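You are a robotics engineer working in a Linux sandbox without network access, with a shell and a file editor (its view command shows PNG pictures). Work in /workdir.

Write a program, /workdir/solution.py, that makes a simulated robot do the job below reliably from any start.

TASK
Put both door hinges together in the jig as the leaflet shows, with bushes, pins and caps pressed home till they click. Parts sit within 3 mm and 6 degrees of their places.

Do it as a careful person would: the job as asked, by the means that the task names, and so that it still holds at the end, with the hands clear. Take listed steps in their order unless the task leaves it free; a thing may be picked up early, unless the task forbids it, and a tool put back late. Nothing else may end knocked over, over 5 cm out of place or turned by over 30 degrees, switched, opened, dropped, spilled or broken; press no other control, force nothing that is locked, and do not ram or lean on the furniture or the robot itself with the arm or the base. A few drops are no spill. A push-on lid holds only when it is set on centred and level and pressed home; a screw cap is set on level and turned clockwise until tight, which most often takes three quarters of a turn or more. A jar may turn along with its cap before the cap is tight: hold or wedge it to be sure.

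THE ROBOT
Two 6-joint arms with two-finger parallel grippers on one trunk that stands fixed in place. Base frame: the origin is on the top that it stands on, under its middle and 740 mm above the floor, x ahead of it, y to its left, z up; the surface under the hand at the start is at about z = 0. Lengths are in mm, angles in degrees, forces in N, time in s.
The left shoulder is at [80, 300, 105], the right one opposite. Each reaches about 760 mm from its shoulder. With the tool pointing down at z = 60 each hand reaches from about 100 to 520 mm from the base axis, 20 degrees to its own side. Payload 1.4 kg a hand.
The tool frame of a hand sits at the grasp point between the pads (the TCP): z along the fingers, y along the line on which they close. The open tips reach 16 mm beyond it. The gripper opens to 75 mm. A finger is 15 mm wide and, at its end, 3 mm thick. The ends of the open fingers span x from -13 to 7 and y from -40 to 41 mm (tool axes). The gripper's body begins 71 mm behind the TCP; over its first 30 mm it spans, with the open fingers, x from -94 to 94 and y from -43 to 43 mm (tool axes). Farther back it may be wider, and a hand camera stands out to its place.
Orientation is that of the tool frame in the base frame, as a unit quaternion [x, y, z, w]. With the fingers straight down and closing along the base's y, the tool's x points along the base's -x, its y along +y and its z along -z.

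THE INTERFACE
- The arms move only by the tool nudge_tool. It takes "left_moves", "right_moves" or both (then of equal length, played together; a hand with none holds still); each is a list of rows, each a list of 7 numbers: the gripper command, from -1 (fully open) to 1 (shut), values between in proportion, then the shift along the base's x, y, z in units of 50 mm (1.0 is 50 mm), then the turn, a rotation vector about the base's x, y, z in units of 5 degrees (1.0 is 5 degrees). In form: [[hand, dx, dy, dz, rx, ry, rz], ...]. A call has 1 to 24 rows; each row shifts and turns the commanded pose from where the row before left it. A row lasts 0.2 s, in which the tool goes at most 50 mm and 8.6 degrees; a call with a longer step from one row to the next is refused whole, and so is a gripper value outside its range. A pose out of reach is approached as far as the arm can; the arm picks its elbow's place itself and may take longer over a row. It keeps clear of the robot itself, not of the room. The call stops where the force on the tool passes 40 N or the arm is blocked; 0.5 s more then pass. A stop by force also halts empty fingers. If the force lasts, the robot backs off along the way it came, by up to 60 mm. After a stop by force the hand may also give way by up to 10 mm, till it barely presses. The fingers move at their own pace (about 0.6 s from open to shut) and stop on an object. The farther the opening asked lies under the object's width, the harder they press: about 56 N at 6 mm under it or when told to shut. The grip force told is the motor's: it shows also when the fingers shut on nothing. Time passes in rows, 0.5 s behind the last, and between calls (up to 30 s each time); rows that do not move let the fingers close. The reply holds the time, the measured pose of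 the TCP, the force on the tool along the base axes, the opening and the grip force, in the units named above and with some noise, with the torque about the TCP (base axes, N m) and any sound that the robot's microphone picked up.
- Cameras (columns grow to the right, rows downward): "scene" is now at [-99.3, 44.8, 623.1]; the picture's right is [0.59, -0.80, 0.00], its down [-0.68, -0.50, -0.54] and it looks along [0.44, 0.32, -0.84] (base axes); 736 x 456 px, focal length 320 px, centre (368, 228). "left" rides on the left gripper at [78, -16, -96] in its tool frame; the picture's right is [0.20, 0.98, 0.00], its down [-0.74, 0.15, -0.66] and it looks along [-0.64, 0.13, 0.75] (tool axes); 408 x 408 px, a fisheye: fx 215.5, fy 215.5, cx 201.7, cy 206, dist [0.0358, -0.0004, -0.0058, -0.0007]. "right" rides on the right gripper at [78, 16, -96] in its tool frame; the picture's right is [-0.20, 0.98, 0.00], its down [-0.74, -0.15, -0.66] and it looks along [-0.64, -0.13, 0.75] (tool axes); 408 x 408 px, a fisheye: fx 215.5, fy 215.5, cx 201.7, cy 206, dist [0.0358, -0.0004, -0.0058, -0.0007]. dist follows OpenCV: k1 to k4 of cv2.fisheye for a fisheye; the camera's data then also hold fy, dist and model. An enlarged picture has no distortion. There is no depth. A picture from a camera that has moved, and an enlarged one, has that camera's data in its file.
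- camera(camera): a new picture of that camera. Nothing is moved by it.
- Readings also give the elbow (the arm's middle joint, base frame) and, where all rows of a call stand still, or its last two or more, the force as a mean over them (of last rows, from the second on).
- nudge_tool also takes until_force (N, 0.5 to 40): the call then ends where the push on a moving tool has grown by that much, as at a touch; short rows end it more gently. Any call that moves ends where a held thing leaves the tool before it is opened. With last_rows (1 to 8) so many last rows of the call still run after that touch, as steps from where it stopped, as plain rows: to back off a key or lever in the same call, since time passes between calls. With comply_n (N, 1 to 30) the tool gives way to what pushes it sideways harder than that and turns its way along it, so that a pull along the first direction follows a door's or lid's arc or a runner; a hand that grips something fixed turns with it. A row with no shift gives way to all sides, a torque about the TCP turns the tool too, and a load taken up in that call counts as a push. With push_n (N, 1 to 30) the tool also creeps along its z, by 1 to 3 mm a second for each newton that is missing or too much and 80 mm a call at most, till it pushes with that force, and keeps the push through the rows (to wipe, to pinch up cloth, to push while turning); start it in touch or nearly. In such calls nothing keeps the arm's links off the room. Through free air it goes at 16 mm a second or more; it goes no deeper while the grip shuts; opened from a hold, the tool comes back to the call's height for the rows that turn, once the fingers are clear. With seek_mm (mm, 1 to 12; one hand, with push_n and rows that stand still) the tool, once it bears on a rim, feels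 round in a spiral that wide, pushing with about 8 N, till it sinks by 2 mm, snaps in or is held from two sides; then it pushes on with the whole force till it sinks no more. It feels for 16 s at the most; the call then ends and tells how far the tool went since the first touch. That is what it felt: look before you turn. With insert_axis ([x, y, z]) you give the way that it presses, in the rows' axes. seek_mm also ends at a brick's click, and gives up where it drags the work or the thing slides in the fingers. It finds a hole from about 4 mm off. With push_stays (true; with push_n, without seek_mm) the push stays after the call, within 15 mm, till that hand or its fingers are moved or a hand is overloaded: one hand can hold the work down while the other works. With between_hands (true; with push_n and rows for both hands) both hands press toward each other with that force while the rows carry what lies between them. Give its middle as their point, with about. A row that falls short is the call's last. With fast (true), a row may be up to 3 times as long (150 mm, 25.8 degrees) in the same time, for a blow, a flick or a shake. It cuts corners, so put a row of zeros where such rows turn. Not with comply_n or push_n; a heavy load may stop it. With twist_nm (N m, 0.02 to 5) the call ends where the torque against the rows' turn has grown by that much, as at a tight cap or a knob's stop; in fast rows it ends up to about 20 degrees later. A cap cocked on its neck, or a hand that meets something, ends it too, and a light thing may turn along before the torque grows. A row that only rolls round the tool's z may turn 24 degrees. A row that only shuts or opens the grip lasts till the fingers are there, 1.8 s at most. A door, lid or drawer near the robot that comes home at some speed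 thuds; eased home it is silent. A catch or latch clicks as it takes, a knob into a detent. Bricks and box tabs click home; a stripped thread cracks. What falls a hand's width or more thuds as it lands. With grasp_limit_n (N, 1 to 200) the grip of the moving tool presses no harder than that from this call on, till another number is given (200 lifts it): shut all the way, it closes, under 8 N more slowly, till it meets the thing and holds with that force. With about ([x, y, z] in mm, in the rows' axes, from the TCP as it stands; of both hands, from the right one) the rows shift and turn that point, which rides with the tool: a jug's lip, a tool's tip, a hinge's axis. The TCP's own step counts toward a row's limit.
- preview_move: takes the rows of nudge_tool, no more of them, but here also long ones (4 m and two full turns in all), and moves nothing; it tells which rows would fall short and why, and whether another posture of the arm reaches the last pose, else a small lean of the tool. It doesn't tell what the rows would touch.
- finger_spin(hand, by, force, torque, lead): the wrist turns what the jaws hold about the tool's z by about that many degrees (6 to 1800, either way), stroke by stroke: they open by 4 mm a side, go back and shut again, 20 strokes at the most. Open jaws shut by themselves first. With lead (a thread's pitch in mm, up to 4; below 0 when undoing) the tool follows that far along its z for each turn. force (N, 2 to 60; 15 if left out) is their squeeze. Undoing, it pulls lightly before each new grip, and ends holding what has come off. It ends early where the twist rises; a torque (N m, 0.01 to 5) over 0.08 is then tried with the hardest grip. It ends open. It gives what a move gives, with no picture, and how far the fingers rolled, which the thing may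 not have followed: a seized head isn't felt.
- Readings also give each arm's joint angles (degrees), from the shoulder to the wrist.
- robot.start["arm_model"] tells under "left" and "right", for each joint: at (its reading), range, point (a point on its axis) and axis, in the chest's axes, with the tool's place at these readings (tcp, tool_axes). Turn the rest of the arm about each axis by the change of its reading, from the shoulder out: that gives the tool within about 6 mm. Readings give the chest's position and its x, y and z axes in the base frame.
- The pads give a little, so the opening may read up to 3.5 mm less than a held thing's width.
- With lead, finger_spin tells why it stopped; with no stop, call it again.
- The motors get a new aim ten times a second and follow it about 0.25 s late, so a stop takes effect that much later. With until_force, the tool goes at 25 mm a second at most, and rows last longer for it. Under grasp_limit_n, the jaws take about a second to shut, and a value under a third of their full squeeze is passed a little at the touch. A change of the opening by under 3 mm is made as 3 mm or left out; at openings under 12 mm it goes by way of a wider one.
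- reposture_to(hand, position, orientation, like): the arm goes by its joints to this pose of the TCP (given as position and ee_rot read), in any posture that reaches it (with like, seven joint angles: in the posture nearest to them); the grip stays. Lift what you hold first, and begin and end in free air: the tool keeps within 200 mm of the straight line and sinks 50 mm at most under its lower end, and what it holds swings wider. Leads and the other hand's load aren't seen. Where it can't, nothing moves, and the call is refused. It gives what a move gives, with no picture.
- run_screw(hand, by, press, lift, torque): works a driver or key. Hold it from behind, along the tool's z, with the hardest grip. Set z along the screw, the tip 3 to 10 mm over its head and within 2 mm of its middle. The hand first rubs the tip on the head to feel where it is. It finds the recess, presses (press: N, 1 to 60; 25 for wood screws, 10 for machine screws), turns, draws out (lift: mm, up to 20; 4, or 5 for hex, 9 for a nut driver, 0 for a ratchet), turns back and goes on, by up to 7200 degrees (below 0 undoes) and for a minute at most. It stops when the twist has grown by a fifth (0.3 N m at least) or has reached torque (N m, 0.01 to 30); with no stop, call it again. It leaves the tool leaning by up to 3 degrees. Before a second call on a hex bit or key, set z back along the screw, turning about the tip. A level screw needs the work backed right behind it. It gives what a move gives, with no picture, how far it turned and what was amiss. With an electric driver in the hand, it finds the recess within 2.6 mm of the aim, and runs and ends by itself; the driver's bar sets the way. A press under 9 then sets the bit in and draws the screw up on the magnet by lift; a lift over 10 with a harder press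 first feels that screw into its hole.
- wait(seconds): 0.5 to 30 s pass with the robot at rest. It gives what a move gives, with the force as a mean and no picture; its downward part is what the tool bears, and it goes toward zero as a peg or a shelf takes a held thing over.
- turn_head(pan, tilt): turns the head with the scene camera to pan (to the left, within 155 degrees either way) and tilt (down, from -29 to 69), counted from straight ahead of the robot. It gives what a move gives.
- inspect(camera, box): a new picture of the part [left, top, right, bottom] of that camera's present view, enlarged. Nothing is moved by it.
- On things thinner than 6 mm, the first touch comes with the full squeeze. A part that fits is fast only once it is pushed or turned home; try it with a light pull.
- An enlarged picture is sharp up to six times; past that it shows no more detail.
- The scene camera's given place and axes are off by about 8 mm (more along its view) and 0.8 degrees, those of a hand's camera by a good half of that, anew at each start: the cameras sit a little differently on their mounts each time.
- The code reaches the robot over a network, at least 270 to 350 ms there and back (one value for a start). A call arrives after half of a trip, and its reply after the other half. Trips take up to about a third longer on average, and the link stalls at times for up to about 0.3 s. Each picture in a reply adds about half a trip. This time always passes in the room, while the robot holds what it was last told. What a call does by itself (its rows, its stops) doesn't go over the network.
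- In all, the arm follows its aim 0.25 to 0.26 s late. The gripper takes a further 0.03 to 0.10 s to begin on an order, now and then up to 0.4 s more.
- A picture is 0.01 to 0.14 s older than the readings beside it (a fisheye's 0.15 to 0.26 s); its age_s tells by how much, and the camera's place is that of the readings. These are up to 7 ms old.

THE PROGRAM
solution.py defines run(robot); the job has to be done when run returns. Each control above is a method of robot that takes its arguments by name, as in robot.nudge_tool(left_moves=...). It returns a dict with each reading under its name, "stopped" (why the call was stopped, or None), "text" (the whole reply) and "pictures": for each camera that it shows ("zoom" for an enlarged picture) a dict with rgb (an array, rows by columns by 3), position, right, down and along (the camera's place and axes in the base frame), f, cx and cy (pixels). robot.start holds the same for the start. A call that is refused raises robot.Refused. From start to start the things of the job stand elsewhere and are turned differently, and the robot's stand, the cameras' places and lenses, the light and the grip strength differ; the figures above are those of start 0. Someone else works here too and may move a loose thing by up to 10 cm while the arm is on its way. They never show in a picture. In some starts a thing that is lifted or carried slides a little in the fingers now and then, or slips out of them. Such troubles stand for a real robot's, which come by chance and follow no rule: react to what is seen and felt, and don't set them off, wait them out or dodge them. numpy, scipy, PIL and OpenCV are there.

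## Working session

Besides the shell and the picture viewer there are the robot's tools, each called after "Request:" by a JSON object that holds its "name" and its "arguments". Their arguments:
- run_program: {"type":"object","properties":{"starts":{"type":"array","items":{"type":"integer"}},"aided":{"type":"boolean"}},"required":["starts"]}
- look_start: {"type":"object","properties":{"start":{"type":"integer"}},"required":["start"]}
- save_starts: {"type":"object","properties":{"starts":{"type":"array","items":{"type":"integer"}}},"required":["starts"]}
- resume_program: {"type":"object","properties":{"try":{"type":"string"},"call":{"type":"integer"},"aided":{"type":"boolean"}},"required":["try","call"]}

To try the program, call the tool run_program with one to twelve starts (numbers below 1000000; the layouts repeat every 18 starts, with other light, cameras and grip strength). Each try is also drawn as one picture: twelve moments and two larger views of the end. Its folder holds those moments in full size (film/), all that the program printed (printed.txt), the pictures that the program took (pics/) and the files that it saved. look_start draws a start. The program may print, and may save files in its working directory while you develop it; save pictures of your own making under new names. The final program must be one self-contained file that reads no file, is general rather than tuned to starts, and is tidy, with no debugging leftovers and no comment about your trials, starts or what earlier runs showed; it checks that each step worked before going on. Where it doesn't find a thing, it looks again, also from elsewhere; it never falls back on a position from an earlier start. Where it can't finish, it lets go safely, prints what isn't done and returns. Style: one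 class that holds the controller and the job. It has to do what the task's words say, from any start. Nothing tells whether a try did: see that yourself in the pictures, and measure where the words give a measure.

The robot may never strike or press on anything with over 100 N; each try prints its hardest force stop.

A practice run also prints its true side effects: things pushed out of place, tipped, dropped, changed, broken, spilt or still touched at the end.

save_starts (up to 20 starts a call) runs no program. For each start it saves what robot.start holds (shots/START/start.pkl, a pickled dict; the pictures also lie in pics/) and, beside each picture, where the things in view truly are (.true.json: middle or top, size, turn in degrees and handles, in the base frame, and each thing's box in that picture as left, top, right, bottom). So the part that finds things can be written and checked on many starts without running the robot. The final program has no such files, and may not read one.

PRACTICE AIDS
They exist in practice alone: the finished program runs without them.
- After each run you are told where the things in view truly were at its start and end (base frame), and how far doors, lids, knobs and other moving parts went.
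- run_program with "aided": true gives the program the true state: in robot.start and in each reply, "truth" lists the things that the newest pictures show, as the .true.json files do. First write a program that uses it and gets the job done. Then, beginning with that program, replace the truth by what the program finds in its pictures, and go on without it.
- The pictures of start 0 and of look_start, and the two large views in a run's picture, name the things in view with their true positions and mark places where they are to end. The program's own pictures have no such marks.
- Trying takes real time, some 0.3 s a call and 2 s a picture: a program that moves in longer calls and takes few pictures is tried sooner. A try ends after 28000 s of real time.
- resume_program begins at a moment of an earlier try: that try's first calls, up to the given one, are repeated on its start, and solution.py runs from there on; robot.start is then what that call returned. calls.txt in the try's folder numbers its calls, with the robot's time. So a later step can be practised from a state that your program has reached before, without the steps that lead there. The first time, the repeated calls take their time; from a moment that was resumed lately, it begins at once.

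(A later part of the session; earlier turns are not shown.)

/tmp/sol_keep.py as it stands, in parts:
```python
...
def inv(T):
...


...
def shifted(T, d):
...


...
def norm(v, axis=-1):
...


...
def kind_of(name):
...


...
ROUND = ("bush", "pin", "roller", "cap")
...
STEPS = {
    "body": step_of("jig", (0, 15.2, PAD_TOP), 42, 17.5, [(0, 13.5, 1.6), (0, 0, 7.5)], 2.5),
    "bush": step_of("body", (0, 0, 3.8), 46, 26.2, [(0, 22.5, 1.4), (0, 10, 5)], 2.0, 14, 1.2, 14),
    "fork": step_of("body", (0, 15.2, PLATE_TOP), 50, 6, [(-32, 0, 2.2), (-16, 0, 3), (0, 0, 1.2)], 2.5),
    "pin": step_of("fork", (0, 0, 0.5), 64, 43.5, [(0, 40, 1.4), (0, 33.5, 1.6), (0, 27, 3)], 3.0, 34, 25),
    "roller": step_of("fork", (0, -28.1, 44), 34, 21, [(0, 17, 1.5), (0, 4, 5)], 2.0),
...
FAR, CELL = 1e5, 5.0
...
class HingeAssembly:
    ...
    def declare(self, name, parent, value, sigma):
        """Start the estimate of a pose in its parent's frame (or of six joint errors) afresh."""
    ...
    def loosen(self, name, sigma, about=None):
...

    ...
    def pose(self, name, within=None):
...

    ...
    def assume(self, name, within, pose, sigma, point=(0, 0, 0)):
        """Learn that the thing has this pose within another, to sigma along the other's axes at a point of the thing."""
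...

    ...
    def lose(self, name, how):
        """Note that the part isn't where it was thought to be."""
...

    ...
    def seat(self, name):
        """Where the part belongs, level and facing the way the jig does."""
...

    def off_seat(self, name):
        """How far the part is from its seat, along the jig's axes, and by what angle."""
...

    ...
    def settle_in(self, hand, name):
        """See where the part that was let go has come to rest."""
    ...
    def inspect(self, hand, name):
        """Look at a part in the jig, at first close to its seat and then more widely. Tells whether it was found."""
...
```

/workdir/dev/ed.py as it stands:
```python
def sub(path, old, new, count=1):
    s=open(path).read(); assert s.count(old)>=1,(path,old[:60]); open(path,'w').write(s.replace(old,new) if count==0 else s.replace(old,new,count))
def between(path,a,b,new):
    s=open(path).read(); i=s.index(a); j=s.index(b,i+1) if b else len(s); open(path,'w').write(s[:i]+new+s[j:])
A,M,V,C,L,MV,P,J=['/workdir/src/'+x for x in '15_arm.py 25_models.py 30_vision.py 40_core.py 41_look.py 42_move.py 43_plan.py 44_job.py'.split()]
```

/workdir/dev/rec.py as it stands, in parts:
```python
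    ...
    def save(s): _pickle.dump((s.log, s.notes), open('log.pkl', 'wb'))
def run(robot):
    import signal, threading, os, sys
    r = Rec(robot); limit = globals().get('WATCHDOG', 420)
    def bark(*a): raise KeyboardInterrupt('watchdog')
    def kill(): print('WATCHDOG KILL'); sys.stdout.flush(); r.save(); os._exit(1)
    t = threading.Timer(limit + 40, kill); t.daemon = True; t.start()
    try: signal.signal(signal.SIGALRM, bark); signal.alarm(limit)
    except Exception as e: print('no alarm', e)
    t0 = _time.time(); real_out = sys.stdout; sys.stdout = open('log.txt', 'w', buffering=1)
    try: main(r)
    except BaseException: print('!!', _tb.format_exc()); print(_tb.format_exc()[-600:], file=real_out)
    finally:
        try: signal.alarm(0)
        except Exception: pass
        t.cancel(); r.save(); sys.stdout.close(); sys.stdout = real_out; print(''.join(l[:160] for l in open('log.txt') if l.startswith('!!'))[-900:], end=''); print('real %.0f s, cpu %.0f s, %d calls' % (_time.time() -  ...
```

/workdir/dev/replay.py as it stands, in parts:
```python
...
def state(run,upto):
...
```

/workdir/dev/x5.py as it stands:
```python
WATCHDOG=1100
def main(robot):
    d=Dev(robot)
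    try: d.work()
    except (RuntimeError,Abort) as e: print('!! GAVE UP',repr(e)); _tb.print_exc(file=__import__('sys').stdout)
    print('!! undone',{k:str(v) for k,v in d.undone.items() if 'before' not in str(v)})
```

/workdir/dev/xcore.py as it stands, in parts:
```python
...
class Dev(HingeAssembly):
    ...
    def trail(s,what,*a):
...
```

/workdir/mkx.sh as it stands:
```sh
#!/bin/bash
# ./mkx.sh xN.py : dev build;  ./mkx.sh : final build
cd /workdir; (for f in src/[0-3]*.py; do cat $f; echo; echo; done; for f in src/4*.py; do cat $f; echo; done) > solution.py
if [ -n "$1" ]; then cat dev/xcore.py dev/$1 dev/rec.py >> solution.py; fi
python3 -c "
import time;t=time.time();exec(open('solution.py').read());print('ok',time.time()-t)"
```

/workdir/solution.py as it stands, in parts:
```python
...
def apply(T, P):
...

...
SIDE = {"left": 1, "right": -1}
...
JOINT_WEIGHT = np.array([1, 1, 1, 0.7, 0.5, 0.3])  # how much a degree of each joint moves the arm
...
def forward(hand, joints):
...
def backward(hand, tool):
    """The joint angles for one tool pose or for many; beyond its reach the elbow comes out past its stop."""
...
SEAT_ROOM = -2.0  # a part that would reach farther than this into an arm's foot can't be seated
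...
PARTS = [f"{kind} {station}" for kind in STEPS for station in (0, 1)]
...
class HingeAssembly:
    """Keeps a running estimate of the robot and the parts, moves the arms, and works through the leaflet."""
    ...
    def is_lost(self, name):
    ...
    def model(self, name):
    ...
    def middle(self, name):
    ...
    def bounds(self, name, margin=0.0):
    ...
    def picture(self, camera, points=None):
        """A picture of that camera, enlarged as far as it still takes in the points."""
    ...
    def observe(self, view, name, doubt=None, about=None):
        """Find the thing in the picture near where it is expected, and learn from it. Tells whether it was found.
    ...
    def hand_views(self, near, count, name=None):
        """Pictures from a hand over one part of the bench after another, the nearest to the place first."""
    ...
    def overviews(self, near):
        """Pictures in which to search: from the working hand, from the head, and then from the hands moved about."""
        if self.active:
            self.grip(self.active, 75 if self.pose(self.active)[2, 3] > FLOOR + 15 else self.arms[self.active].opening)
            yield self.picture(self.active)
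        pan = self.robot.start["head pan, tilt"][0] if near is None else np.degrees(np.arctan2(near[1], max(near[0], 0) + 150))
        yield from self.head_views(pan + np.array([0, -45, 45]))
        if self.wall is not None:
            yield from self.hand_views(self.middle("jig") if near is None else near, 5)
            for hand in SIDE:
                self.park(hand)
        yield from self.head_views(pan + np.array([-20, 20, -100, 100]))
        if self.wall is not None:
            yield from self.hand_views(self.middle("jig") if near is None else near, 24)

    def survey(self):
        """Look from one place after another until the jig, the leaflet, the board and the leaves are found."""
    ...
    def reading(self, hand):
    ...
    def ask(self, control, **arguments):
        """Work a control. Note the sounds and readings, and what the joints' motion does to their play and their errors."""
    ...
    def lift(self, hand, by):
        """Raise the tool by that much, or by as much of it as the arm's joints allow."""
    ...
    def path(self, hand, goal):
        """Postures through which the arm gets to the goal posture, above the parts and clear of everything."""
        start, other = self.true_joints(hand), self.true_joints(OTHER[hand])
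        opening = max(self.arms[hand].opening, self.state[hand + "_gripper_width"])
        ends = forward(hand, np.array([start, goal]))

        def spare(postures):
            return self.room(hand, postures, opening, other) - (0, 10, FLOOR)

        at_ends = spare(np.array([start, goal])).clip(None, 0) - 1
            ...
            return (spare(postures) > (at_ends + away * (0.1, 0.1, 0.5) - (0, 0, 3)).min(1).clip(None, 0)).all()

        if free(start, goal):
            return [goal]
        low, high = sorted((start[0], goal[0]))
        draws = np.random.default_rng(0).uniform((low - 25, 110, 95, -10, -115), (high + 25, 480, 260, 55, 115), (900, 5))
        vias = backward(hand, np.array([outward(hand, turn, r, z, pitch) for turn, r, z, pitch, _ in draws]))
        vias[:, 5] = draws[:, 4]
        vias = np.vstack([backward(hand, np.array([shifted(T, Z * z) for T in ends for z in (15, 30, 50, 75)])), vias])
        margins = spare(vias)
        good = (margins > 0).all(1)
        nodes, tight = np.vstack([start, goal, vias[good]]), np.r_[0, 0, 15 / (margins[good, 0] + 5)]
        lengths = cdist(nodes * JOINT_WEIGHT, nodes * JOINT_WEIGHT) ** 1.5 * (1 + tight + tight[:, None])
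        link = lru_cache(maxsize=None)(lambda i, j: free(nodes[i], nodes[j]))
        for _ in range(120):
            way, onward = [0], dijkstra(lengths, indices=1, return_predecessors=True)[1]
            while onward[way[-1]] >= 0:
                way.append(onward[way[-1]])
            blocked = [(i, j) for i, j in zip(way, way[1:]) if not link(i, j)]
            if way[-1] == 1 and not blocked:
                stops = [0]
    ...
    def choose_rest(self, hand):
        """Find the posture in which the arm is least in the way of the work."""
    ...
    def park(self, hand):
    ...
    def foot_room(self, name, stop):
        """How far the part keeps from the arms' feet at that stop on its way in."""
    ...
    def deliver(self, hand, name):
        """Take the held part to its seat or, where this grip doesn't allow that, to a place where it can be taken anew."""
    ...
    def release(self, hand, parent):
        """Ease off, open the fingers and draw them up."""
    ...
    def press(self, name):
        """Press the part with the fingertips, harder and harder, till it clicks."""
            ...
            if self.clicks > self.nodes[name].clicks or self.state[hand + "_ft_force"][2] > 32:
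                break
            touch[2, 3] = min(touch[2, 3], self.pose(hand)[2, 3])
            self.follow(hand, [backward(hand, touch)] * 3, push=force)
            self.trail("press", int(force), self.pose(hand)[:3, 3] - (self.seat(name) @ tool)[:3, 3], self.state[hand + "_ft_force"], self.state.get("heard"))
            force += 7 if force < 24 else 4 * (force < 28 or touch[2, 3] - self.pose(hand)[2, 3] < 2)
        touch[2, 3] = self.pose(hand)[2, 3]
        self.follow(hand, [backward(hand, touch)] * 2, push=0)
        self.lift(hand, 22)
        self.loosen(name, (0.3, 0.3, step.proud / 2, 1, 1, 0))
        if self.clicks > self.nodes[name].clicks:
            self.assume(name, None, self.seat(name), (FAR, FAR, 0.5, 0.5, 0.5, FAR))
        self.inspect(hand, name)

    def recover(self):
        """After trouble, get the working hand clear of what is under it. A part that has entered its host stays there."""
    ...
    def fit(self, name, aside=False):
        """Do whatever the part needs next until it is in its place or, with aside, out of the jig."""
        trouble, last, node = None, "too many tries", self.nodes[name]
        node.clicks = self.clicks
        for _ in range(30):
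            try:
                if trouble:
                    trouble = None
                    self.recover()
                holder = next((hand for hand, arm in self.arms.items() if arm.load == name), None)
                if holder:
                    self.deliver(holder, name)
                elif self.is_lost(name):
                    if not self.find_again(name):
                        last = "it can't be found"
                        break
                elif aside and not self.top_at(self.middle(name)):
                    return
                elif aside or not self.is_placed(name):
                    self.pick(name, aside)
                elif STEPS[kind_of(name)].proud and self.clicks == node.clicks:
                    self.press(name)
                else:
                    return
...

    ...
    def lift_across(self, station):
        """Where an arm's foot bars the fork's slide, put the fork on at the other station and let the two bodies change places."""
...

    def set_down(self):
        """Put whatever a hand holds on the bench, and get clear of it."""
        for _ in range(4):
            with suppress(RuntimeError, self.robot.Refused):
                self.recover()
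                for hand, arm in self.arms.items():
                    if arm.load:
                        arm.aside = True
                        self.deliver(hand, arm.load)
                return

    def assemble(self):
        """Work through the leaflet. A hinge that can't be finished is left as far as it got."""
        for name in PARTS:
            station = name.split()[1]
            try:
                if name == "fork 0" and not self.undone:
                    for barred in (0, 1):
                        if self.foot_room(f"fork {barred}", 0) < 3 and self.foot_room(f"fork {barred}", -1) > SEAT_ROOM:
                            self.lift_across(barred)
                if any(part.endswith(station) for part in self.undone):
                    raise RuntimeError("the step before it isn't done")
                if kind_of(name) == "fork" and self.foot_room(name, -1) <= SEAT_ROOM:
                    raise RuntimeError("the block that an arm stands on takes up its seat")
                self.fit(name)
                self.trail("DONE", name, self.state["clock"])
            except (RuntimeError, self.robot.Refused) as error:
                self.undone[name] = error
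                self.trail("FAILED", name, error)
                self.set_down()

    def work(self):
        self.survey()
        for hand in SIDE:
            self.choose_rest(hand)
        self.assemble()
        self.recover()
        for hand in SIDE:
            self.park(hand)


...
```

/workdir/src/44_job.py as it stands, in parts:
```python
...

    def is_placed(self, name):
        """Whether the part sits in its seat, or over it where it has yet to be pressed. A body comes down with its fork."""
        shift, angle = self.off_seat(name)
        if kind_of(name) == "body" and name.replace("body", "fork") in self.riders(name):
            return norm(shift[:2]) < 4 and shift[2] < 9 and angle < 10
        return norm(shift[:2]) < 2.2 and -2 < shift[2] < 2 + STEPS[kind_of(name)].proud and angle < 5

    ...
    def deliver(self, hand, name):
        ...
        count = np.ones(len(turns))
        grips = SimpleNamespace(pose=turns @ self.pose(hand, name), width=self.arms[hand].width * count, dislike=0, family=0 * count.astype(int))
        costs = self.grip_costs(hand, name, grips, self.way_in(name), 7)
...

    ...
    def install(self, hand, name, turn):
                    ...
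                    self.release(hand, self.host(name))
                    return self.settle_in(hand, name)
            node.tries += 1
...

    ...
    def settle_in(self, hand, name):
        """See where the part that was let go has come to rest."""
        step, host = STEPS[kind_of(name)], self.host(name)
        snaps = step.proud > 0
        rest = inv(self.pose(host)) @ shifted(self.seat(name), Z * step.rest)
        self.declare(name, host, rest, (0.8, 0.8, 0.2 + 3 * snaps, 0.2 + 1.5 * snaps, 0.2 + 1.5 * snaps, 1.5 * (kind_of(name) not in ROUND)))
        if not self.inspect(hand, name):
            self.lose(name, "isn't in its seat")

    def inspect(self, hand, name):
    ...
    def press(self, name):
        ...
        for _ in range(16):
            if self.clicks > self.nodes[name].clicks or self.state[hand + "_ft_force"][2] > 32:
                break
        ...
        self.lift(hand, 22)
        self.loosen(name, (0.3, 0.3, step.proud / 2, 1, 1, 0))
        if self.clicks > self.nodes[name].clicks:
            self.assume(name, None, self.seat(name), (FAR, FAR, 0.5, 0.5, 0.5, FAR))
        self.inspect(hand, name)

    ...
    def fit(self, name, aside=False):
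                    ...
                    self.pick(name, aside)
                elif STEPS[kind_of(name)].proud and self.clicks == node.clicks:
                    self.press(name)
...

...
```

View /workdir/view/a.png

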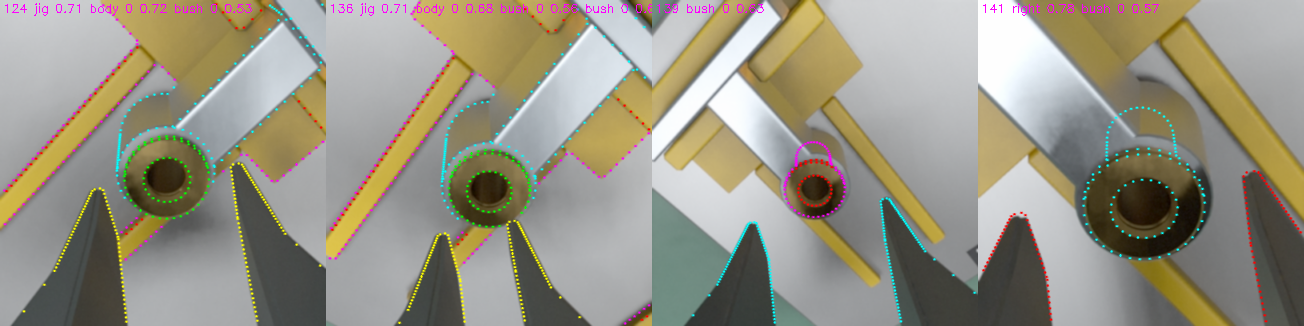

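```bash
cd /workdir && python3 - <<'E'
exec(open('dev/ed.py').read())
sub(J,"dislike=0, family=0 * count.astype(int))","dislike=0 * count, family=0 * count.astype(int))")
sub(J,'''        shift, angle = self.off_seat(name)
        if kind_of(name) == "body" and name''','''        shift, angle = self.off_seat(name)
        if self.has_clicked(name):
            return norm(shift) < 7
        if kind_of(name) == "body" and name''')
sub(J,'''    def is_placed(self, name):''','''    def has_clicked(self, name):
        return STEPS[kind_of(name)].proud > 0 and self.clicks > self.nodes[name].clicks

    def is_placed(self, name):''')
sub(J,"if self.clicks > self.nodes[name].clicks or self.state","if self.has_clicked(name) or self.state")
sub(J,'''        self.loosen(name, (0.3, 0.3, step.proud / 2, 1, 1, 0))
        if self.clicks > self.nodes[name].clicks:
            self.assume(name, None, self.seat(name), (FAR, FAR, 0.5, 0.5, 0.5, FAR))
        self.inspect(hand, name)''','''        self.settle_in(hand, name)''')
sub(J,"elif STEPS[kind_of(name)].proud and self.clicks == node.clicks:","elif STEPS[kind_of(name)].proud and not self.has_clicked(name):")
sub(J,'''        """See where the part that was let go has come to rest."""
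        step, host = STEPS[kind_of(name)], self.host(name)
        snaps = step.proud > 0
        rest = inv(self.pose(host)) @ shifted(self.seat(name), Z * step.rest)
        self.declare(name, host, rest, (0.8, 0.8, 0.2 + 3 * snaps, 0.2 + 1.5 * snaps, 0.2 + 1.5 * snaps, 1.5 * (kind_of(name) not in ROUND)))
        if not self.inspect(hand, name):
            self.lose(name, "isn't in its seat")
''','''        """See where the part that was let go has come to rest."""
        step, host = STEPS[kind_of(name)], self.host(name)
        snaps = step.proud > 0 and not self.has_clicked(name)
        rest = inv(self.pose(host)) @ shifted(self.seat(name), Z * step.rest * snaps)
        self.declare(name, host, rest, (0.8, 0.8, 0.2 + 3 * snaps, 0.2 + 1.5 * snaps, 0.2 + 1.5 * snaps, 1.5 * (kind_of(name) not in ROUND)))
        if not self.inspect(hand, name) and not self.has_clicked(name):
            self.lose(name, "isn't in its seat")
''')
E
grep -c "unseen" runs/02[3-9]*/log.txt | grep -v ":0"; grep -h "unseen" runs/02[5-9]*/log.txt | cut -d' ' -f2- | sort | uniq -c; grep -h -A4 "press" runs/02[5-9]*/log.txt | grep "rests" | awk '{print $3,$5}' | sort | uniq -c
```

```text
runs/023_start10/log.txt:1
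runs/027_start29/log.txt:1
runs/029_start24/log.txt:1
      2 !! unseen fork 1 [True, False]
     13 bush True
      4 cap True
      8 pin True
```

```bash
cd /workdir && python3 - <<'E'
exec(open('dev/ed.py').read())
sub(J,'''        self.lift(hand, 22)
        self.settle_in(hand, name)''','''        self.lift(hand, 22)
        if self.has_clicked(name):
            return self.settle_in(hand, name)
        self.loosen(name, (0.3, 0.3, step.proud / 2, 1, 1, 0))
        self.inspect(hand, name)''')
sub(P,'''        vias = np.vstack([backward(hand, np.array([shifted(T, Z * z) for T in ends for z in (15, 30, 50, 75)])), vias])
        margins = spare(vias)
        good = (margins > 0).all(1)
        nodes, tight = np.vstack([start, goal, vias[good]]), np.r_[0, 0, 15 / (margins[good, 0] + 5)]
        lengths = cdist(nodes * JOINT_WEIGHT, nodes * JOINT_WEIGHT) ** 1.5 * (1 + tight + tight[:, None])''','''        raised = [shifted(T, Z * z) for T in forward(hand, np.linspace(start, goal, 5)) for z in (15, 30, 50, 75)]
        vias = np.vstack([backward(hand, np.array(raised)), vias])
        margins = spare(vias)
        good = (margins > 0).all(1)
        nodes = np.vstack([start, goal, vias[good]])
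        toll = np.r_[0, 0, 15 / (margins[good, 0] + 5) + margins[good, 2] / 40 * bool(self.arms[hand].load)]
        lengths = cdist(nodes * JOINT_WEIGHT, nodes * JOINT_WEIGHT) ** 1.5 * (1 + toll + toll[:, None])''')
sub(P,'''above the parts and clear of everything."""''','''above the parts and clear of everything. A load is kept low."""''')
sub(L,"else near, 24)","else near, 16)")
between(J,"    def set_down(self):",None,'''    def set_down(self):
        """Put whatever a hand holds on a free spot of the bench, or failing that straight down, and get clear of it."""
        for attempt in range(5):
            with suppress(RuntimeError, self.robot.Refused):
                self.recover()
                for hand, arm in self.arms.items():
                    if arm.load and attempt < 3:
                        arm.aside = True
                        self.deliver(hand, arm.load)
                    elif arm.load:
                        lowest = apply(self.pose(arm.load), self.model(arm.load).dots)[:, 2].min()
                        self.ask("nudge_tool", until_force=12, **{hand + "_moves": [[1, 0, 0, -lowest / 1000, 0, 0, 0]] * 20})
                        arm.aim = self.reading(hand)
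                        self.release(hand, None)
                return

    def assemble(self):
        """Work through the leaflet. A hinge that can't be finished is left as far as it got."""
        for name in PARTS:
            station = name.split()[1]
            try:
                if name == "fork 0" and not self.undone:
                    for barred in (0, 1):
                        if self.foot_room(f"fork {barred}", 0) < 3 and self.foot_room(f"fork {barred}", -1) > SEAT_ROOM:
                            self.lift_across(barred)
                if any(part.endswith(station) and (self.is_lost(part) or not self.is_placed(part)) for part in self.undone):
                    raise RuntimeError("a step before it isn't done")
                if kind_of(name) == "fork" and self.foot_room(name, -1) <= SEAT_ROOM:
                    raise RuntimeError("the block that an arm stands on takes up its seat")
                self.fit(name)
                self.trail("DONE", name, self.state["clock"])
            except (RuntimeError, self.robot.Refused) as error:
                self.undone[name] = error
                self.trail("FAILED", name, error)
                self.set_down()

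    def review(self):
        """Look once more at each finished hinge, and note the parts that have left their places."""
        for station in (0, 1):
            if f"cap {station}" not in self.undone:
                for view in self.hand_views(self.middle(f"fork {station}"), 1):
                    view = self.picture(view.source, np.vstack([self.bounds(f"{kind} {station}", 10) for kind in STEPS]))
                    self.observe(view, "jig")
                    for name in (f"{kind} {station}" for kind in ("body", "fork", "roller", "cap")):
                        found = self.observe(view, name, (3, 3, 1, 1, 1, 4 * (kind_of(name) not in ROUND)))
                        shift, angle = self.off_seat(name)
                        self.trail("review", name, found, shift, angle)
                        if not found or norm(shift) > 3 or angle > 6:
                            self.undone[name] = "it isn't seen in its place at the end"

    def work(self):
        """Do the job, leave the hands clear of it, and tell what isn't done."""
        try:
            self.survey()
            for hand in SIDE:
                self.choose_rest(hand)
            self.assemble()
            self.review()
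        except (RuntimeError, ValueError, self.robot.Refused) as error:
            self.undone["the job"] = error
        self.set_down()
        for hand in SIDE:
            with suppress(RuntimeError, self.robot.Refused):
                self.park(hand)
        print("\\n".join(f"Not done: {name}: {why}" for name, why in self.undone.items()) or "Both hinges are put together.")
''')
open('src/50_run.py','w').write('''
def run(robot):
    HingeAssembly(robot).work()
''')
sub('mkx.sh','if [ -n "$1" ]; then cat dev/xcore.py dev/$1 dev/rec.py >> solution.py; fi','if [ -n "$1" ]; then cat dev/xcore.py dev/$1 dev/rec.py >> solution.py; else cat src/50_run.py >> solution.py; fi')
sub(J,'''        trouble, last, node = None, "too many tries", self.nodes[name]
        node.clicks = self.clicks
''','''        trouble, last, presses = None, "too many tries", 0
        self.nodes[name].clicks = self.clicks
''')
sub(J,'''not self.has_clicked(name):
                    self.press(name)
''','''not self.has_clicked(name):
                    if presses == 6:
                        last = "it doesn't click"
                        break
                    self.press(name)
                    presses += 1
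''')
E
sed -i 's/^WATCHDOG=1100/WATCHDOG=1000/' dev/x5.py; ./mkx.sh x5.py; grep -v "see \|settle" runs/029_start21/log.txt | cut -c1-150 | tail -32
```

```text
ok 0.618088960647583
#192 gripped 6.7 [-0.02  0.88 -0.21  0.15 -0.01  0.36]
#195 deliver body 0
!! Traceback (most recent call last):
  File "solution.py", line 1904, in run
    try: main(r)
         ~~~~^^^
  File "solution.py", line 1869, in main
    try: d.work()
         ~~~~~~^^
  File "solution.py", line 1830, in work
    self.assemble()
    ~~~~~~~~~~~~~^^
  File "solution.py", line 1814, in assemble
    self.lift_across(barred)
    ~~~~~~~~~~~~~~~~^^^^^^^^
  File "solution.py", line 1787, in lift_across
    self.fit(f"body {station}", aside=True)
    ~~~~~~~~^^^^^^^^^^^^^^^^^^^^^^^^^^^^^^^
  File "solution.py", line 1758, in fit
    self.deliver(holder, name)
    ~~~~~~~~~~~~^^^^^^^^^^^^^^
  File "solution.py", line 1593, in deliver
    place = self.relay(name, grips, {hand: 0 * count}, self.arms[hand].place).place
            ~~~~~~~~~~^^^^^^^^^^^^^^^^^^^^^^^^^^^^^^^^^^^^^^^^^^^^^^^^^^^^^^^
  File "solution.py", line 1390, in relay
    grips, costs_from = chosen(grips, usable), {hand: costs[usable] for hand, costs in costs_from.items()}
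                        ~~~~~~^^^^^^^^^^^^^^^
  File "solution.py", line 495, in chosen
    return SimpleNamespace(**{key: column[which] for key, column in vars(grips).items()})
                                   ~~~~~~^^^^^^^
TypeError: 'int' object is not subscriptable
```

Request:
{"name": "run_program", "arguments": {"starts": [21,28,32,33,34,35]}}

```text
start 21: the program ran to its end; ended at 588 s after 383 calls; force stops 0; side effects: none; picture: runs/031_start21/film.png
truly, at the start (base frame, mm): body leaf middle [130.0, 27.0, 22.0], turned -47.0 degrees; forked door leaf middle [-114.0, -151.0, 33.0], turned -73.0 degrees; stop roller middle [289.0, -498.0, 28.0], turned 145.0 degrees; body leaf middle [44.0, 134.0, 22.0], turned -87.0 degrees; forked door leaf middle [-181.0, -50.0, 33.0], turned -23.0 degrees; stop roller middle [335.0, -432.0, 28.0], turned 145.0 degrees; hinge bush middle [330.0, -527.0, 36.0], turned 145.0 degrees; hinge pin middle [372.0, -555.0, 32.0], turned 145.0 degrees; roller cap middle [248.0, -470.0, 29.0], turned 145.0 degrees; hinge bush middle [376.0, -461.0, 36.0], turned 145.0 degrees; hinge pin middle [417.0, -489.0, 32.0], turned 145.0 degrees; roller cap middle [294.0, -404.0, 29.0], turned 145.0 degrees; hinge parts board middle [333.0, -479.0, 15.0], turned -35.0 degrees; leaflet middle [341.0, 90.0, 133.0], turned -37.0 degrees
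truly, at the end (base frame, mm): body leaf middle [226.0, -212.0, 40.0], turned -45.0 degrees; forked door leaf middle [114.0, -155.0, 45.0], turned -45.0 degrees; stop roller middle [289.0, -498.0, 28.0], turned 145.0 degrees; body leaf middle [141.0, -128.0, 40.0], turned -45.0 degrees; forked door leaf middle [-181.0, -50.0, 33.0], turned -23.0 degrees; stop roller middle [108.0, -162.0, 62.0], turned -128.0 degrees; hinge bush middle [212.0, -226.0, 36.0], turned -136.0 degrees; hinge pin middle [372.0, -555.0, 32.0], turned 145.0 degrees; roller cap middle [107.0, -162.0, 75.0], turned -116.0 degrees; hinge pin middle [127.0, -142.0, 40.0], turned -137.0 degrees; roller cap middle [294.0, -404.0, 29.0], turned 145.0 degrees; hinge parts board middle [333.0, -479.0, 15.0], turned -35.0 degrees; leaflet middle [341.0, 90.0, 133.0], turned -37.0 degrees
!! undone {'fork 1': "patience ('fork 1', RuntimeError('the right arm finds no path'))"}
real 372 s, cpu 88 s, 384 calls

start 28: the program ran to its end; ended at 384 s after 216 calls; force stops 0; side effects: none; picture: runs/031_start28/film.png
truly, at the start (base frame, mm): body leaf middle [114.0, 33.0, 22.0], turned -6.0 degrees; forked door leaf middle [-84.0, -102.0, 33.0], turned -20.0 degrees; stop roller middle [316.0, -465.0, 28.0], turned 160.0 degrees; body leaf middle [70.0, 140.0, 22.0], turned -48.0 degrees; forked door leaf middle [-146.0, 10.0, 33.0], turned -67.0 degrees; stop roller middle [343.0, -390.0, 28.0], turned 160.0 degrees; hinge bush middle [363.0, -482.0, 36.0], turned 160.0 degrees; hinge pin middle [410.0, -499.0, 32.0], turned 160.0 degrees; roller cap middle [269.0, -448.0, 29.0], turned 160.0 degrees; hinge bush middle [390.0, -407.0, 36.0], turned 160.0 degrees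; hinge pin middle [437.0, -424.0, 32.0], turned 160.0 degrees; roller cap middle [296.0, -373.0, 29.0], turned 160.0 degrees; hinge parts board middle [353.0, -436.0, 15.0], turned -20.0 degrees; leaflet middle [420.0, 4.0, 133.0], turned -47.0 degrees
truly, at the end (base frame, mm): body leaf middle [141.0, -127.0, 40.0], turned -45.0 degrees; forked door leaf middle [-84.0, -102.0, 33.0], turned -20.0 degrees; stop roller middle [316.0, -465.0, 28.0], turned 160.0 degrees; body leaf middle [226.0, -213.0, 40.0], turned -45.0 degrees; forked door leaf middle [-146.0, 10.0, 33.0], turned -67.0 degrees; stop roller middle [343.0, -390.0, 28.0], turned 160.0 degrees; hinge bush middle [127.0, -141.0, 36.0], turned -103.0 degrees; hinge pin middle [410.0, -499.0, 32.0], turned 160.0 degrees; roller cap middle [269.0, -448.0, 29.0], turned 160.0 degrees; hinge bush middle [213.0, -226.0, 36.0], turned -89.0 degrees; hinge pin middle [437.0, -424.0, 32.0], turned 160.0 degrees; roller cap middle [296.0, -373.0, 29.0], turned 160.0 degrees
!! undone {'fork 0': "patience ('fork 1', RuntimeError('the left arm finds no path'))", 'fork 1': "patience ('fork 1', RuntimeError('the right arm was stopped: real 287 s, cpu 101 s, 217 calls

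start 32: the program ran to its end; ended at 648 s after 433 calls; force stops 0; side effects: none; picture: runs/031_start32/film.png
truly, at the start (base frame, mm): body leaf middle [80.0, 92.0, 22.0], turned 61.0 degrees; forked door leaf middle [312.0, 94.0, 33.0], turned 97.0 degrees; stop roller middle [229.0, 596.0, 28.0], turned -96.0 degrees; body leaf middle [107.0, -38.0, 22.0], turned 105.0 degrees; forked door leaf middle [359.0, 0.0, 33.0], turned 79.0 degrees; stop roller middle [150.0, 604.0, 28.0], turned -96.0 degrees; hinge bush middle [234.0, 646.0, 36.0], turned -96.0 degrees; hinge pin middle [239.0, 696.0, 32.0], turned -96.0 degrees; roller cap middle [224.0, 547.0, 29.0], turned -96.0 degrees; hinge bush middle [155.0, 654.0, 36.0], turned -96.0 degrees; hinge pin middle [160.0, 704.0, 32.0], turned -96.0 degrees; roller cap middle [145.0, 554.0, 29.0], turned -96.0 degrees; hinge parts board middle [192.0, 625.0, 15.0], turned 84.0 degrees
truly, at the end (base frame, mm): body leaf middle [190.0, 240.0, 40.0], turned 90.0 degrees; forked door leaf middle [228.0, 240.0, 45.0], turned 90.0 degrees; stop roller middle [238.0, 360.0, 62.0], turned -111.0 degrees; body leaf middle [190.0, 360.0, 40.0], turned 90.0 degrees; forked door leaf middle [228.0, 360.0, 45.0], turned 90.0 degrees; stop roller middle [238.0, 240.0, 62.0], turned -165.0 degrees; hinge pin middle [210.0, 240.0, 40.0], turned -159.0 degrees; roller cap middle [238.0, 240.0, 75.0], turned -140.0 degrees; hinge pin middle [210.0, 360.0, 40.0], turned 160.0 degrees; roller cap middle [238.0, 360.0, 75.0], turned -121.0 degrees; hinge parts board middle [192.0, 625.0, 15.0], turned 84.0 degrees; leaflet middle [-138.0, 329.0, 133.0], turned 86.0 degrees
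!! undone {}
real 413 s, cpu 95 s, 434 calls

start 33: the program ran to its end; ended at 711 s after 445 calls; force stops 0; side effects: none; picture: runs/031_start33/film.png
truly, at the start (base frame, mm): body leaf middle [271.0, 48.0, 22.0], turned -122.0 degrees; forked door leaf middle [102.0, 42.0, 33.0], turned -101.0 degrees; stop roller middle [190.0, -426.0, 28.0], turned 108.0 degrees; body leaf middle [191.0, 194.0, 22.0], turned -91.0 degrees; forked door leaf middle [102.0, 131.0, 33.0], turned -95.0 degrees; stop roller middle [266.0, -400.0, 28.0], turned 108.0 degrees; hinge bush middle [206.0, -473.0, 36.0], turned 108.0 degrees; hinge pin middle [221.0, -520.0, 32.0], turned 108.0 degrees; roller cap middle [174.0, -378.0, 29.0], turned 108.0 degrees; hinge bush middle [282.0, -448.0, 36.0], turned 108.0 degrees; hinge pin middle [297.0, -495.0, 32.0], turned 108.0 degrees; roller cap middle [250.0, -353.0, 29.0], turned 108.0 degrees; hinge parts board middle [236.0, -437.0, 15.0], turned -72.0 degrees; work gloves middle [549.0, -612.0, 13.0], turned -98.0 degrees
truly, at the end (base frame, mm): body leaf middle [209.0, -90.0, 40.0], turned -90.0 degrees; forked door leaf middle [172.0, -210.0, 45.0], turned -90.0 degrees; stop roller middle [162.0, -90.0, 62.0], turned -159.0 degrees; body leaf middle [210.0, -210.0, 40.0], turned -90.0 degrees; forked door leaf middle [172.0, -90.0, 45.0], turned -90.0 degrees; stop roller middle [162.0, -210.0, 62.0], turned 162.0 degrees; hinge pin middle [190.0, -210.0, 40.0], turned -177.0 degrees; roller cap middle [162.0, -210.0, 75.0], turned -168.0 degrees; hinge pin middle [190.0, -90.0, 40.0], turned -172.0 degrees; roller cap middle [162.0, -90.0, 75.0], turned -149.0 degrees
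!! undone {}
real 400 s, cpu 79 s, 446 calls

start 34: the program ran to its end; ended at 685 s after 468 calls; force stops 0; side effects: none; picture: runs/031_start34/film.png
truly, at the start (base frame, mm): body leaf middle [81.0, 117.0, 22.0], turned 74.0 degrees; forked door leaf middle [344.0, 120.0, 33.0], turned 57.0 degrees; stop roller middle [244.0, 564.0, 28.0], turned -94.0 degrees; body leaf middle [179.0, -57.0, 22.0], turned 92.0 degrees; forked door leaf middle [366.0, -8.0, 33.0], turned 133.0 degrees; stop roller middle [165.0, 570.0, 28.0], turned -94.0 degrees; hinge bush middle [248.0, 614.0, 36.0], turned -94.0 degrees; hinge pin middle [252.0, 664.0, 32.0], turned -94.0 degrees; roller cap middle [241.0, 514.0, 29.0], turned -94.0 degrees; hinge bush middle [168.0, 620.0, 36.0], turned -94.0 degrees; hinge pin middle [172.0, 670.0, 32.0], turned -94.0 degrees; roller cap middle [161.0, 520.0, 29.0], turned -94.0 degrees; hinge parts board middle [206.0, 592.0, 15.0], turned 86.0 degrees
truly, at the end (base frame, mm): body leaf middle [191.0, 240.0, 40.0], turned 90.0 degrees; forked door leaf middle [229.0, 240.0, 45.0], turned 90.0 degrees; stop roller middle [238.0, 360.0, 62.0], turned -108.0 degrees; body leaf middle [190.0, 360.0, 40.0], turned 90.0 degrees; forked door leaf middle [228.0, 360.0, 45.0], turned 90.0 degrees; stop roller middle [239.0, 240.0, 62.0], turned -158.0 degrees; hinge bush middle [210.0, 360.0, 36.0], turned 172.0 degrees; hinge pin middle [210.0, 240.0, 40.0], turned -147.0 degrees; roller cap middle [238.0, 360.0, 75.0], turned -109.0 degrees; hinge pin middle [210.0, 360.0, 40.0], turned -179.0 degrees; roller cap middle [239.0, 240.0, 75.0], turned 59.0 degrees; hinge parts board middle [207.0,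 592.0, 15.0], turned 86.0 degrees; leaflet middle [-141.0, 327.0, 133.0], turned 87.0 degrees; scrap tray middle [180.0, -730.0, 15.0], turned 87.0 degrees
!! undone {}
real 418 s, cpu 86 s, 469 calls

start 35: the program ran to its end; ended at 1185 s after 433 calls; force stops 0; side effects: none; picture: runs/031_start35/film.png
truly, at the start (base frame, mm): body leaf middle [117.0, -56.0, 22.0], turned -41.0 degrees; forked door leaf middle [2.0, -174.0, 33.0], turned -22.0 degrees; stop roller middle [408.0, -436.0, 28.0], turned 131.0 degrees; body leaf middle [155.0, 124.0, 22.0], turned -50.0 degrees; forked door leaf middle [-71.0, -70.0, 33.0], turned -46.0 degrees; stop roller middle [468.0, -383.0, 28.0], turned 131.0 degrees; hinge bush middle [441.0, -473.0, 36.0], turned 131.0 degrees; hinge pin middle [473.0, -511.0, 32.0], turned 131.0 degrees; roller cap middle [375.0, -398.0, 29.0], turned 131.0 degrees; hinge bush middle [501.0, -421.0, 36.0], turned 131.0 degrees; hinge pin middle [534.0, -458.0, 32.0], turned 131.0 degrees; roller cap middle [435.0, -345.0, 29.0], turned 131.0 degrees; leaflet middle [514.0, 8.0, 133.0], turned -42.0 degrees; hinge parts board middle [454.0, -428.0, 15.0], turned -49.0 degrees
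truly, at the end (base frame, mm): body leaf middle [212.0, -127.0, 40.0], turned -45.0 degrees; forked door leaf middle [186.0, -154.0, 45.0], turned -45.0 degrees; body leaf middle [297.0, -213.0, 40.0], turned -45.0 degrees; forked door leaf middle [-71.0, -70.0, 33.0], turned -46.0 degrees; scrap tray middle [-467.0, 566.0, 15.0], turned -48.0 degrees
^^^^^^^^^^^^^^^^^^
  File "solution.py", line 313, in crossed
    hit |= np.where(b < -1e-9, t, 0).max(1).clip(0) < np.where(b < -1e-9, 1, t).min(1).clip(None, 1)
           ~~~~~~~~~~~~~~~~~~~~~~~~~~~~~^^^
    return umr_maximum(a, axis, None, out, keepdims, initial, where)
  File "solution.py", line 1935, in bark
    def bark(*a): raise KeyboardInterrupt('watchdog')
                  ^^^^^^^^^^^^^^^^^^^^^^^^^^^^^^^^^^^
KeyboardInterrupt: watchdog

!! Traceback (most recent call last):
real 1000 s, cpu 597 s, 434 calls
```

```bash
cd /workdir; for s in 21 28 35; do echo == $s; grep "pick\|!!\|DONE\|FAILED\|review\|seek" runs/031_start$s/log.txt | cut -c1-130 | awk '/DONE bush 1/{f=1} f' | head -34; done; grep -h review runs/031_start3[234]/log.txt | cut -c1-90
```

```text
== 21
#154 DONE bush 1 225.2
#154 pick fork 1 right 20.650027350329466 30.0 [-15.69  15.69  89.  ]
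#185 pick body 0 right 26.350078711620007 6.1 [0. 0. 0.]
#202 pick body 0 right 9.376449148521605 6.1 [  0.   0. 180.]
#227 pick fork 0 right 6.492494786300098 30.0 [ 0.  0. 90.]
#235 !! unseen fork 0 [True, False]
#244 pick body 1 right 8.9140002312004 6.1 [0. 0. 0.]
#271 DONE fork 0 410.6
#271 pick fork 1 left 24.90030828907718 30.0 [-39.04 -39.04 -83.72]
#273 !! fork 1 the left arm finds no path
#274 pick fork 1 left 24.90030840109749 30.0 [-39.04 -39.04 -83.72]
#274 !! fork 1 the left arm finds no path
#275 pick fork 1 left 28.42765111175268 30.0 [-46.72 -46.72 -80.93]
#275 !! fork 1 the left arm finds no path
#276 pick fork 1 left 32.908537047173944 30.0 [-39.04 -39.04 -83.72]
#276 !! fork 1 the left arm finds no path
#277 pick fork 1 right 33.11774155396618 30.0 [ 7.85 -7.85 89.75]
#277 !! fork 1 the right arm finds no path
#277 FAILED fork 1 patience ('fork 1', RuntimeError('the right arm finds no path'))
#278 pick pin 0 right 5.0380415027070224 18 [  0. -10.   0.]
#318 DONE pin 0 493.0
#318 FAILED pin 1 a step before it isn't done
#319 pick roller 0 right 7.946213629501512 24 [0. 0. 0.]
#343 DONE roller 0 528.5
#343 FAILED roller 1 a step before it isn't done
#344 pick cap 0 right 8.24952466164525 16 [  0.   0. -15.]
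#375 DONE cap 0 574.5
#375 FAILED cap 1 a step before it isn't done
#380 review body 0 True [ 0.33  0.1  -0.06] 0.19863336634122244
#380 review fork 0 True [0.16 0.5  0.05] 0.31197932112685983
#380 review roller 0 True [ 0.23  0.18 -0.  ] 0.11191545646962231
#380 review cap 0 True [0.43 1.07 0.06] 1.4831313064441638
!! undone {'fork 1': "patience ('fork 1', RuntimeError('the right arm finds no path'))"}
== 28
#179 DONE bush 1 283.1
#179 pick fork 1 right 43.8342015369912 30.0 [  0.   0. -90.]
#179 !! fork 1 the right arm finds no path
#180 pick fork 1 left 45.637086107547375 8.0 [-10.47 -39.07 -28.76]
#184 !! fork 1 the left arm finds no path
#185 pick fork 1 left 45.63712930862263 8.0 [-10.47 -39.07 -28.76]
#185 !! fork 1 the left arm finds no path
#186 pick fork 1 right 44.88552155379653 30.0 [ 15.69 -15.69  89.  ]
#188 !! fork 1 the right arm finds no path
#189 pick fork 1 left 39.987623574331344 30.0 [  0.   0. -90.]
#191 !! fork 1 the left arm finds no path
#191 FAILED fork 0 patience ('fork 1', RuntimeError('the left arm finds no path'))
#192 pick fork 1 left 45.793269715425566 8.0 [-20.91 -36.22 -57.45]
#192 !! fork 1 the left arm finds no path
#193 pick fork 1 left 47.31654422812762 8.0 [  0. -40.   0.]
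#193 !! fork 1 the left arm finds no path
#194 pick fork 1 left 52.3545754210483 30.0 [ -7.85  -7.85 -89.75]
#194 !! fork 1 the left arm finds no path
#195 pick fork 1 right 53.278392230340856 30.0 [ 23.51 -23.51  87.75]
#201 !! fork 1 the right arm was stopped: out of reach
#202 !! fork 1 the right arm was stopped: out of reach
#202 FAILED fork 1 patience ('fork 1', RuntimeError('the right arm was stopped: out of reach'))
#203 FAILED pin 0 a step before it isn't done
#204 FAILED pin 1 a step before it isn't done
#205 FAILED roller 0 a step before it isn't done
#206 FAILED roller 1 a step before it isn't done
#207 FAILED cap 0 a step before it isn't done
#208 FAILED cap 1 a step before it isn't done
!! undone {'fork 0': "patience ('fork 1', RuntimeError('the left arm finds no path'))", 'fork 1': "patience ('fork 1', RuntimeErro
== 35
#151 DONE bush 1 221.9
#151 pick fork 0 right 9.247582163384994 30.0 [-3.93  3.93 89.94]
#180 DONE fork 0 266.7
#180 pick fork 1 right 27.238262290547592 30.0 [ 31.3  -31.3   85.99]
#185 !! fork 1 the fork 1 isn't where it was
#188 seek fork 1
#194 seek fork 1
#200 seek fork 1
#206 seek fork 1
#215 seek fork 1
#216 pick fork 1 right 27.009342976773652 30.0 [ 31.3  -31.3   85.99]
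#221 !! fork 1 the fork 1 isn't where it was
#224 seek fork 1
#226 pick fork 1 right 28.174733980861348 30.0 [ 31.3  -31.3   85.99]
#229 !! fork 1 the fork 1 isn't where it was
#232 seek fork 1
#238 seek fork 1
#244 seek fork 1
#250 seek fork 1
#259 seek fork 1
#287 seek fork 1
#304 seek fork 1
#307 seek fork 1
#322 seek fork 1
#344 seek fork 1
#350 seek fork 1
#356 seek fork 1
#362 seek fork 1
#371 seek fork 1
#384 seek fork 1
#397 seek fork 1
#400 seek fork 1
#415 seek fork 1
#432 seek fork 1
#426 review body 0 True [ 0.08  0.39 -0.14] 0.30870766964963525
#426 review fork 0 True [ 0.59 -0.46 -0.63] 0.6746981455370191
#426 review roller 0 True [-0.12  0.27  0.12] 0.17950565937902715
#426 review cap 0 True [ 0.37 -1.31  0.17] 4.852931591674171
#430 review body 1 True [-0.16  0.4   0.05] 0.3668378061378249
#430 review fork 1 True [-0.01  0.36  0.08] 0.429403813458495
#430 review roller 1 True [ 0.07  0.08 -0.04] 0.3861786850661174
#430 review cap 1 True [ 0.27 -0.14  0.19] 0.1830382914628272
#436 review body 0 True [0.25 0.65 0.01] 0.8315781137325675
#436 review fork 0 True [-0.1   0.25  0.11] 0.364437684738308
#436 review roller 0 True [0.08 0.42 0.15] 0.11877010065345461
#436 review cap 0 True [-0.34  0.7   0.13] 0.23624954405972548
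#440 review body 1 True [0.08 0.22 0.19] 0.5247311375142603
#440 review fork 1 True [0.06 1.11 0.04] 0.19702157278925753
#440 review roller 1 True [-0.08  0.29  0.03] 0.1530487904035721
#440 review cap 1 True [-0.09  0.51  0.09] 0.4799974837734186
#461 review body 0 True [ 0.4   0.22 -0.11] 0.3720157243190727
#461 review fork 0 True [-0.    0.26  0.13] 0.4548778279946481
#461 review roller 0 True [ 0.24 -0.01  0.15] 0.06210720799437353
#461 review cap 0 True [ 0.21 -0.2   0.43] 0.11335531776136265
#465 review body 1 True [-0.53  0.3  -0.12] 0.2967537241792359
#465 review fork 1 True [ 0.26  0.13 -0.  ] 0.2763390123976373
#465 review roller 1 True [-0.18  0.   -0.07] 0.29676553369961384
#465 review cap 1 True [ 0.33 -0.04  0.22] 0.439140356060862
```

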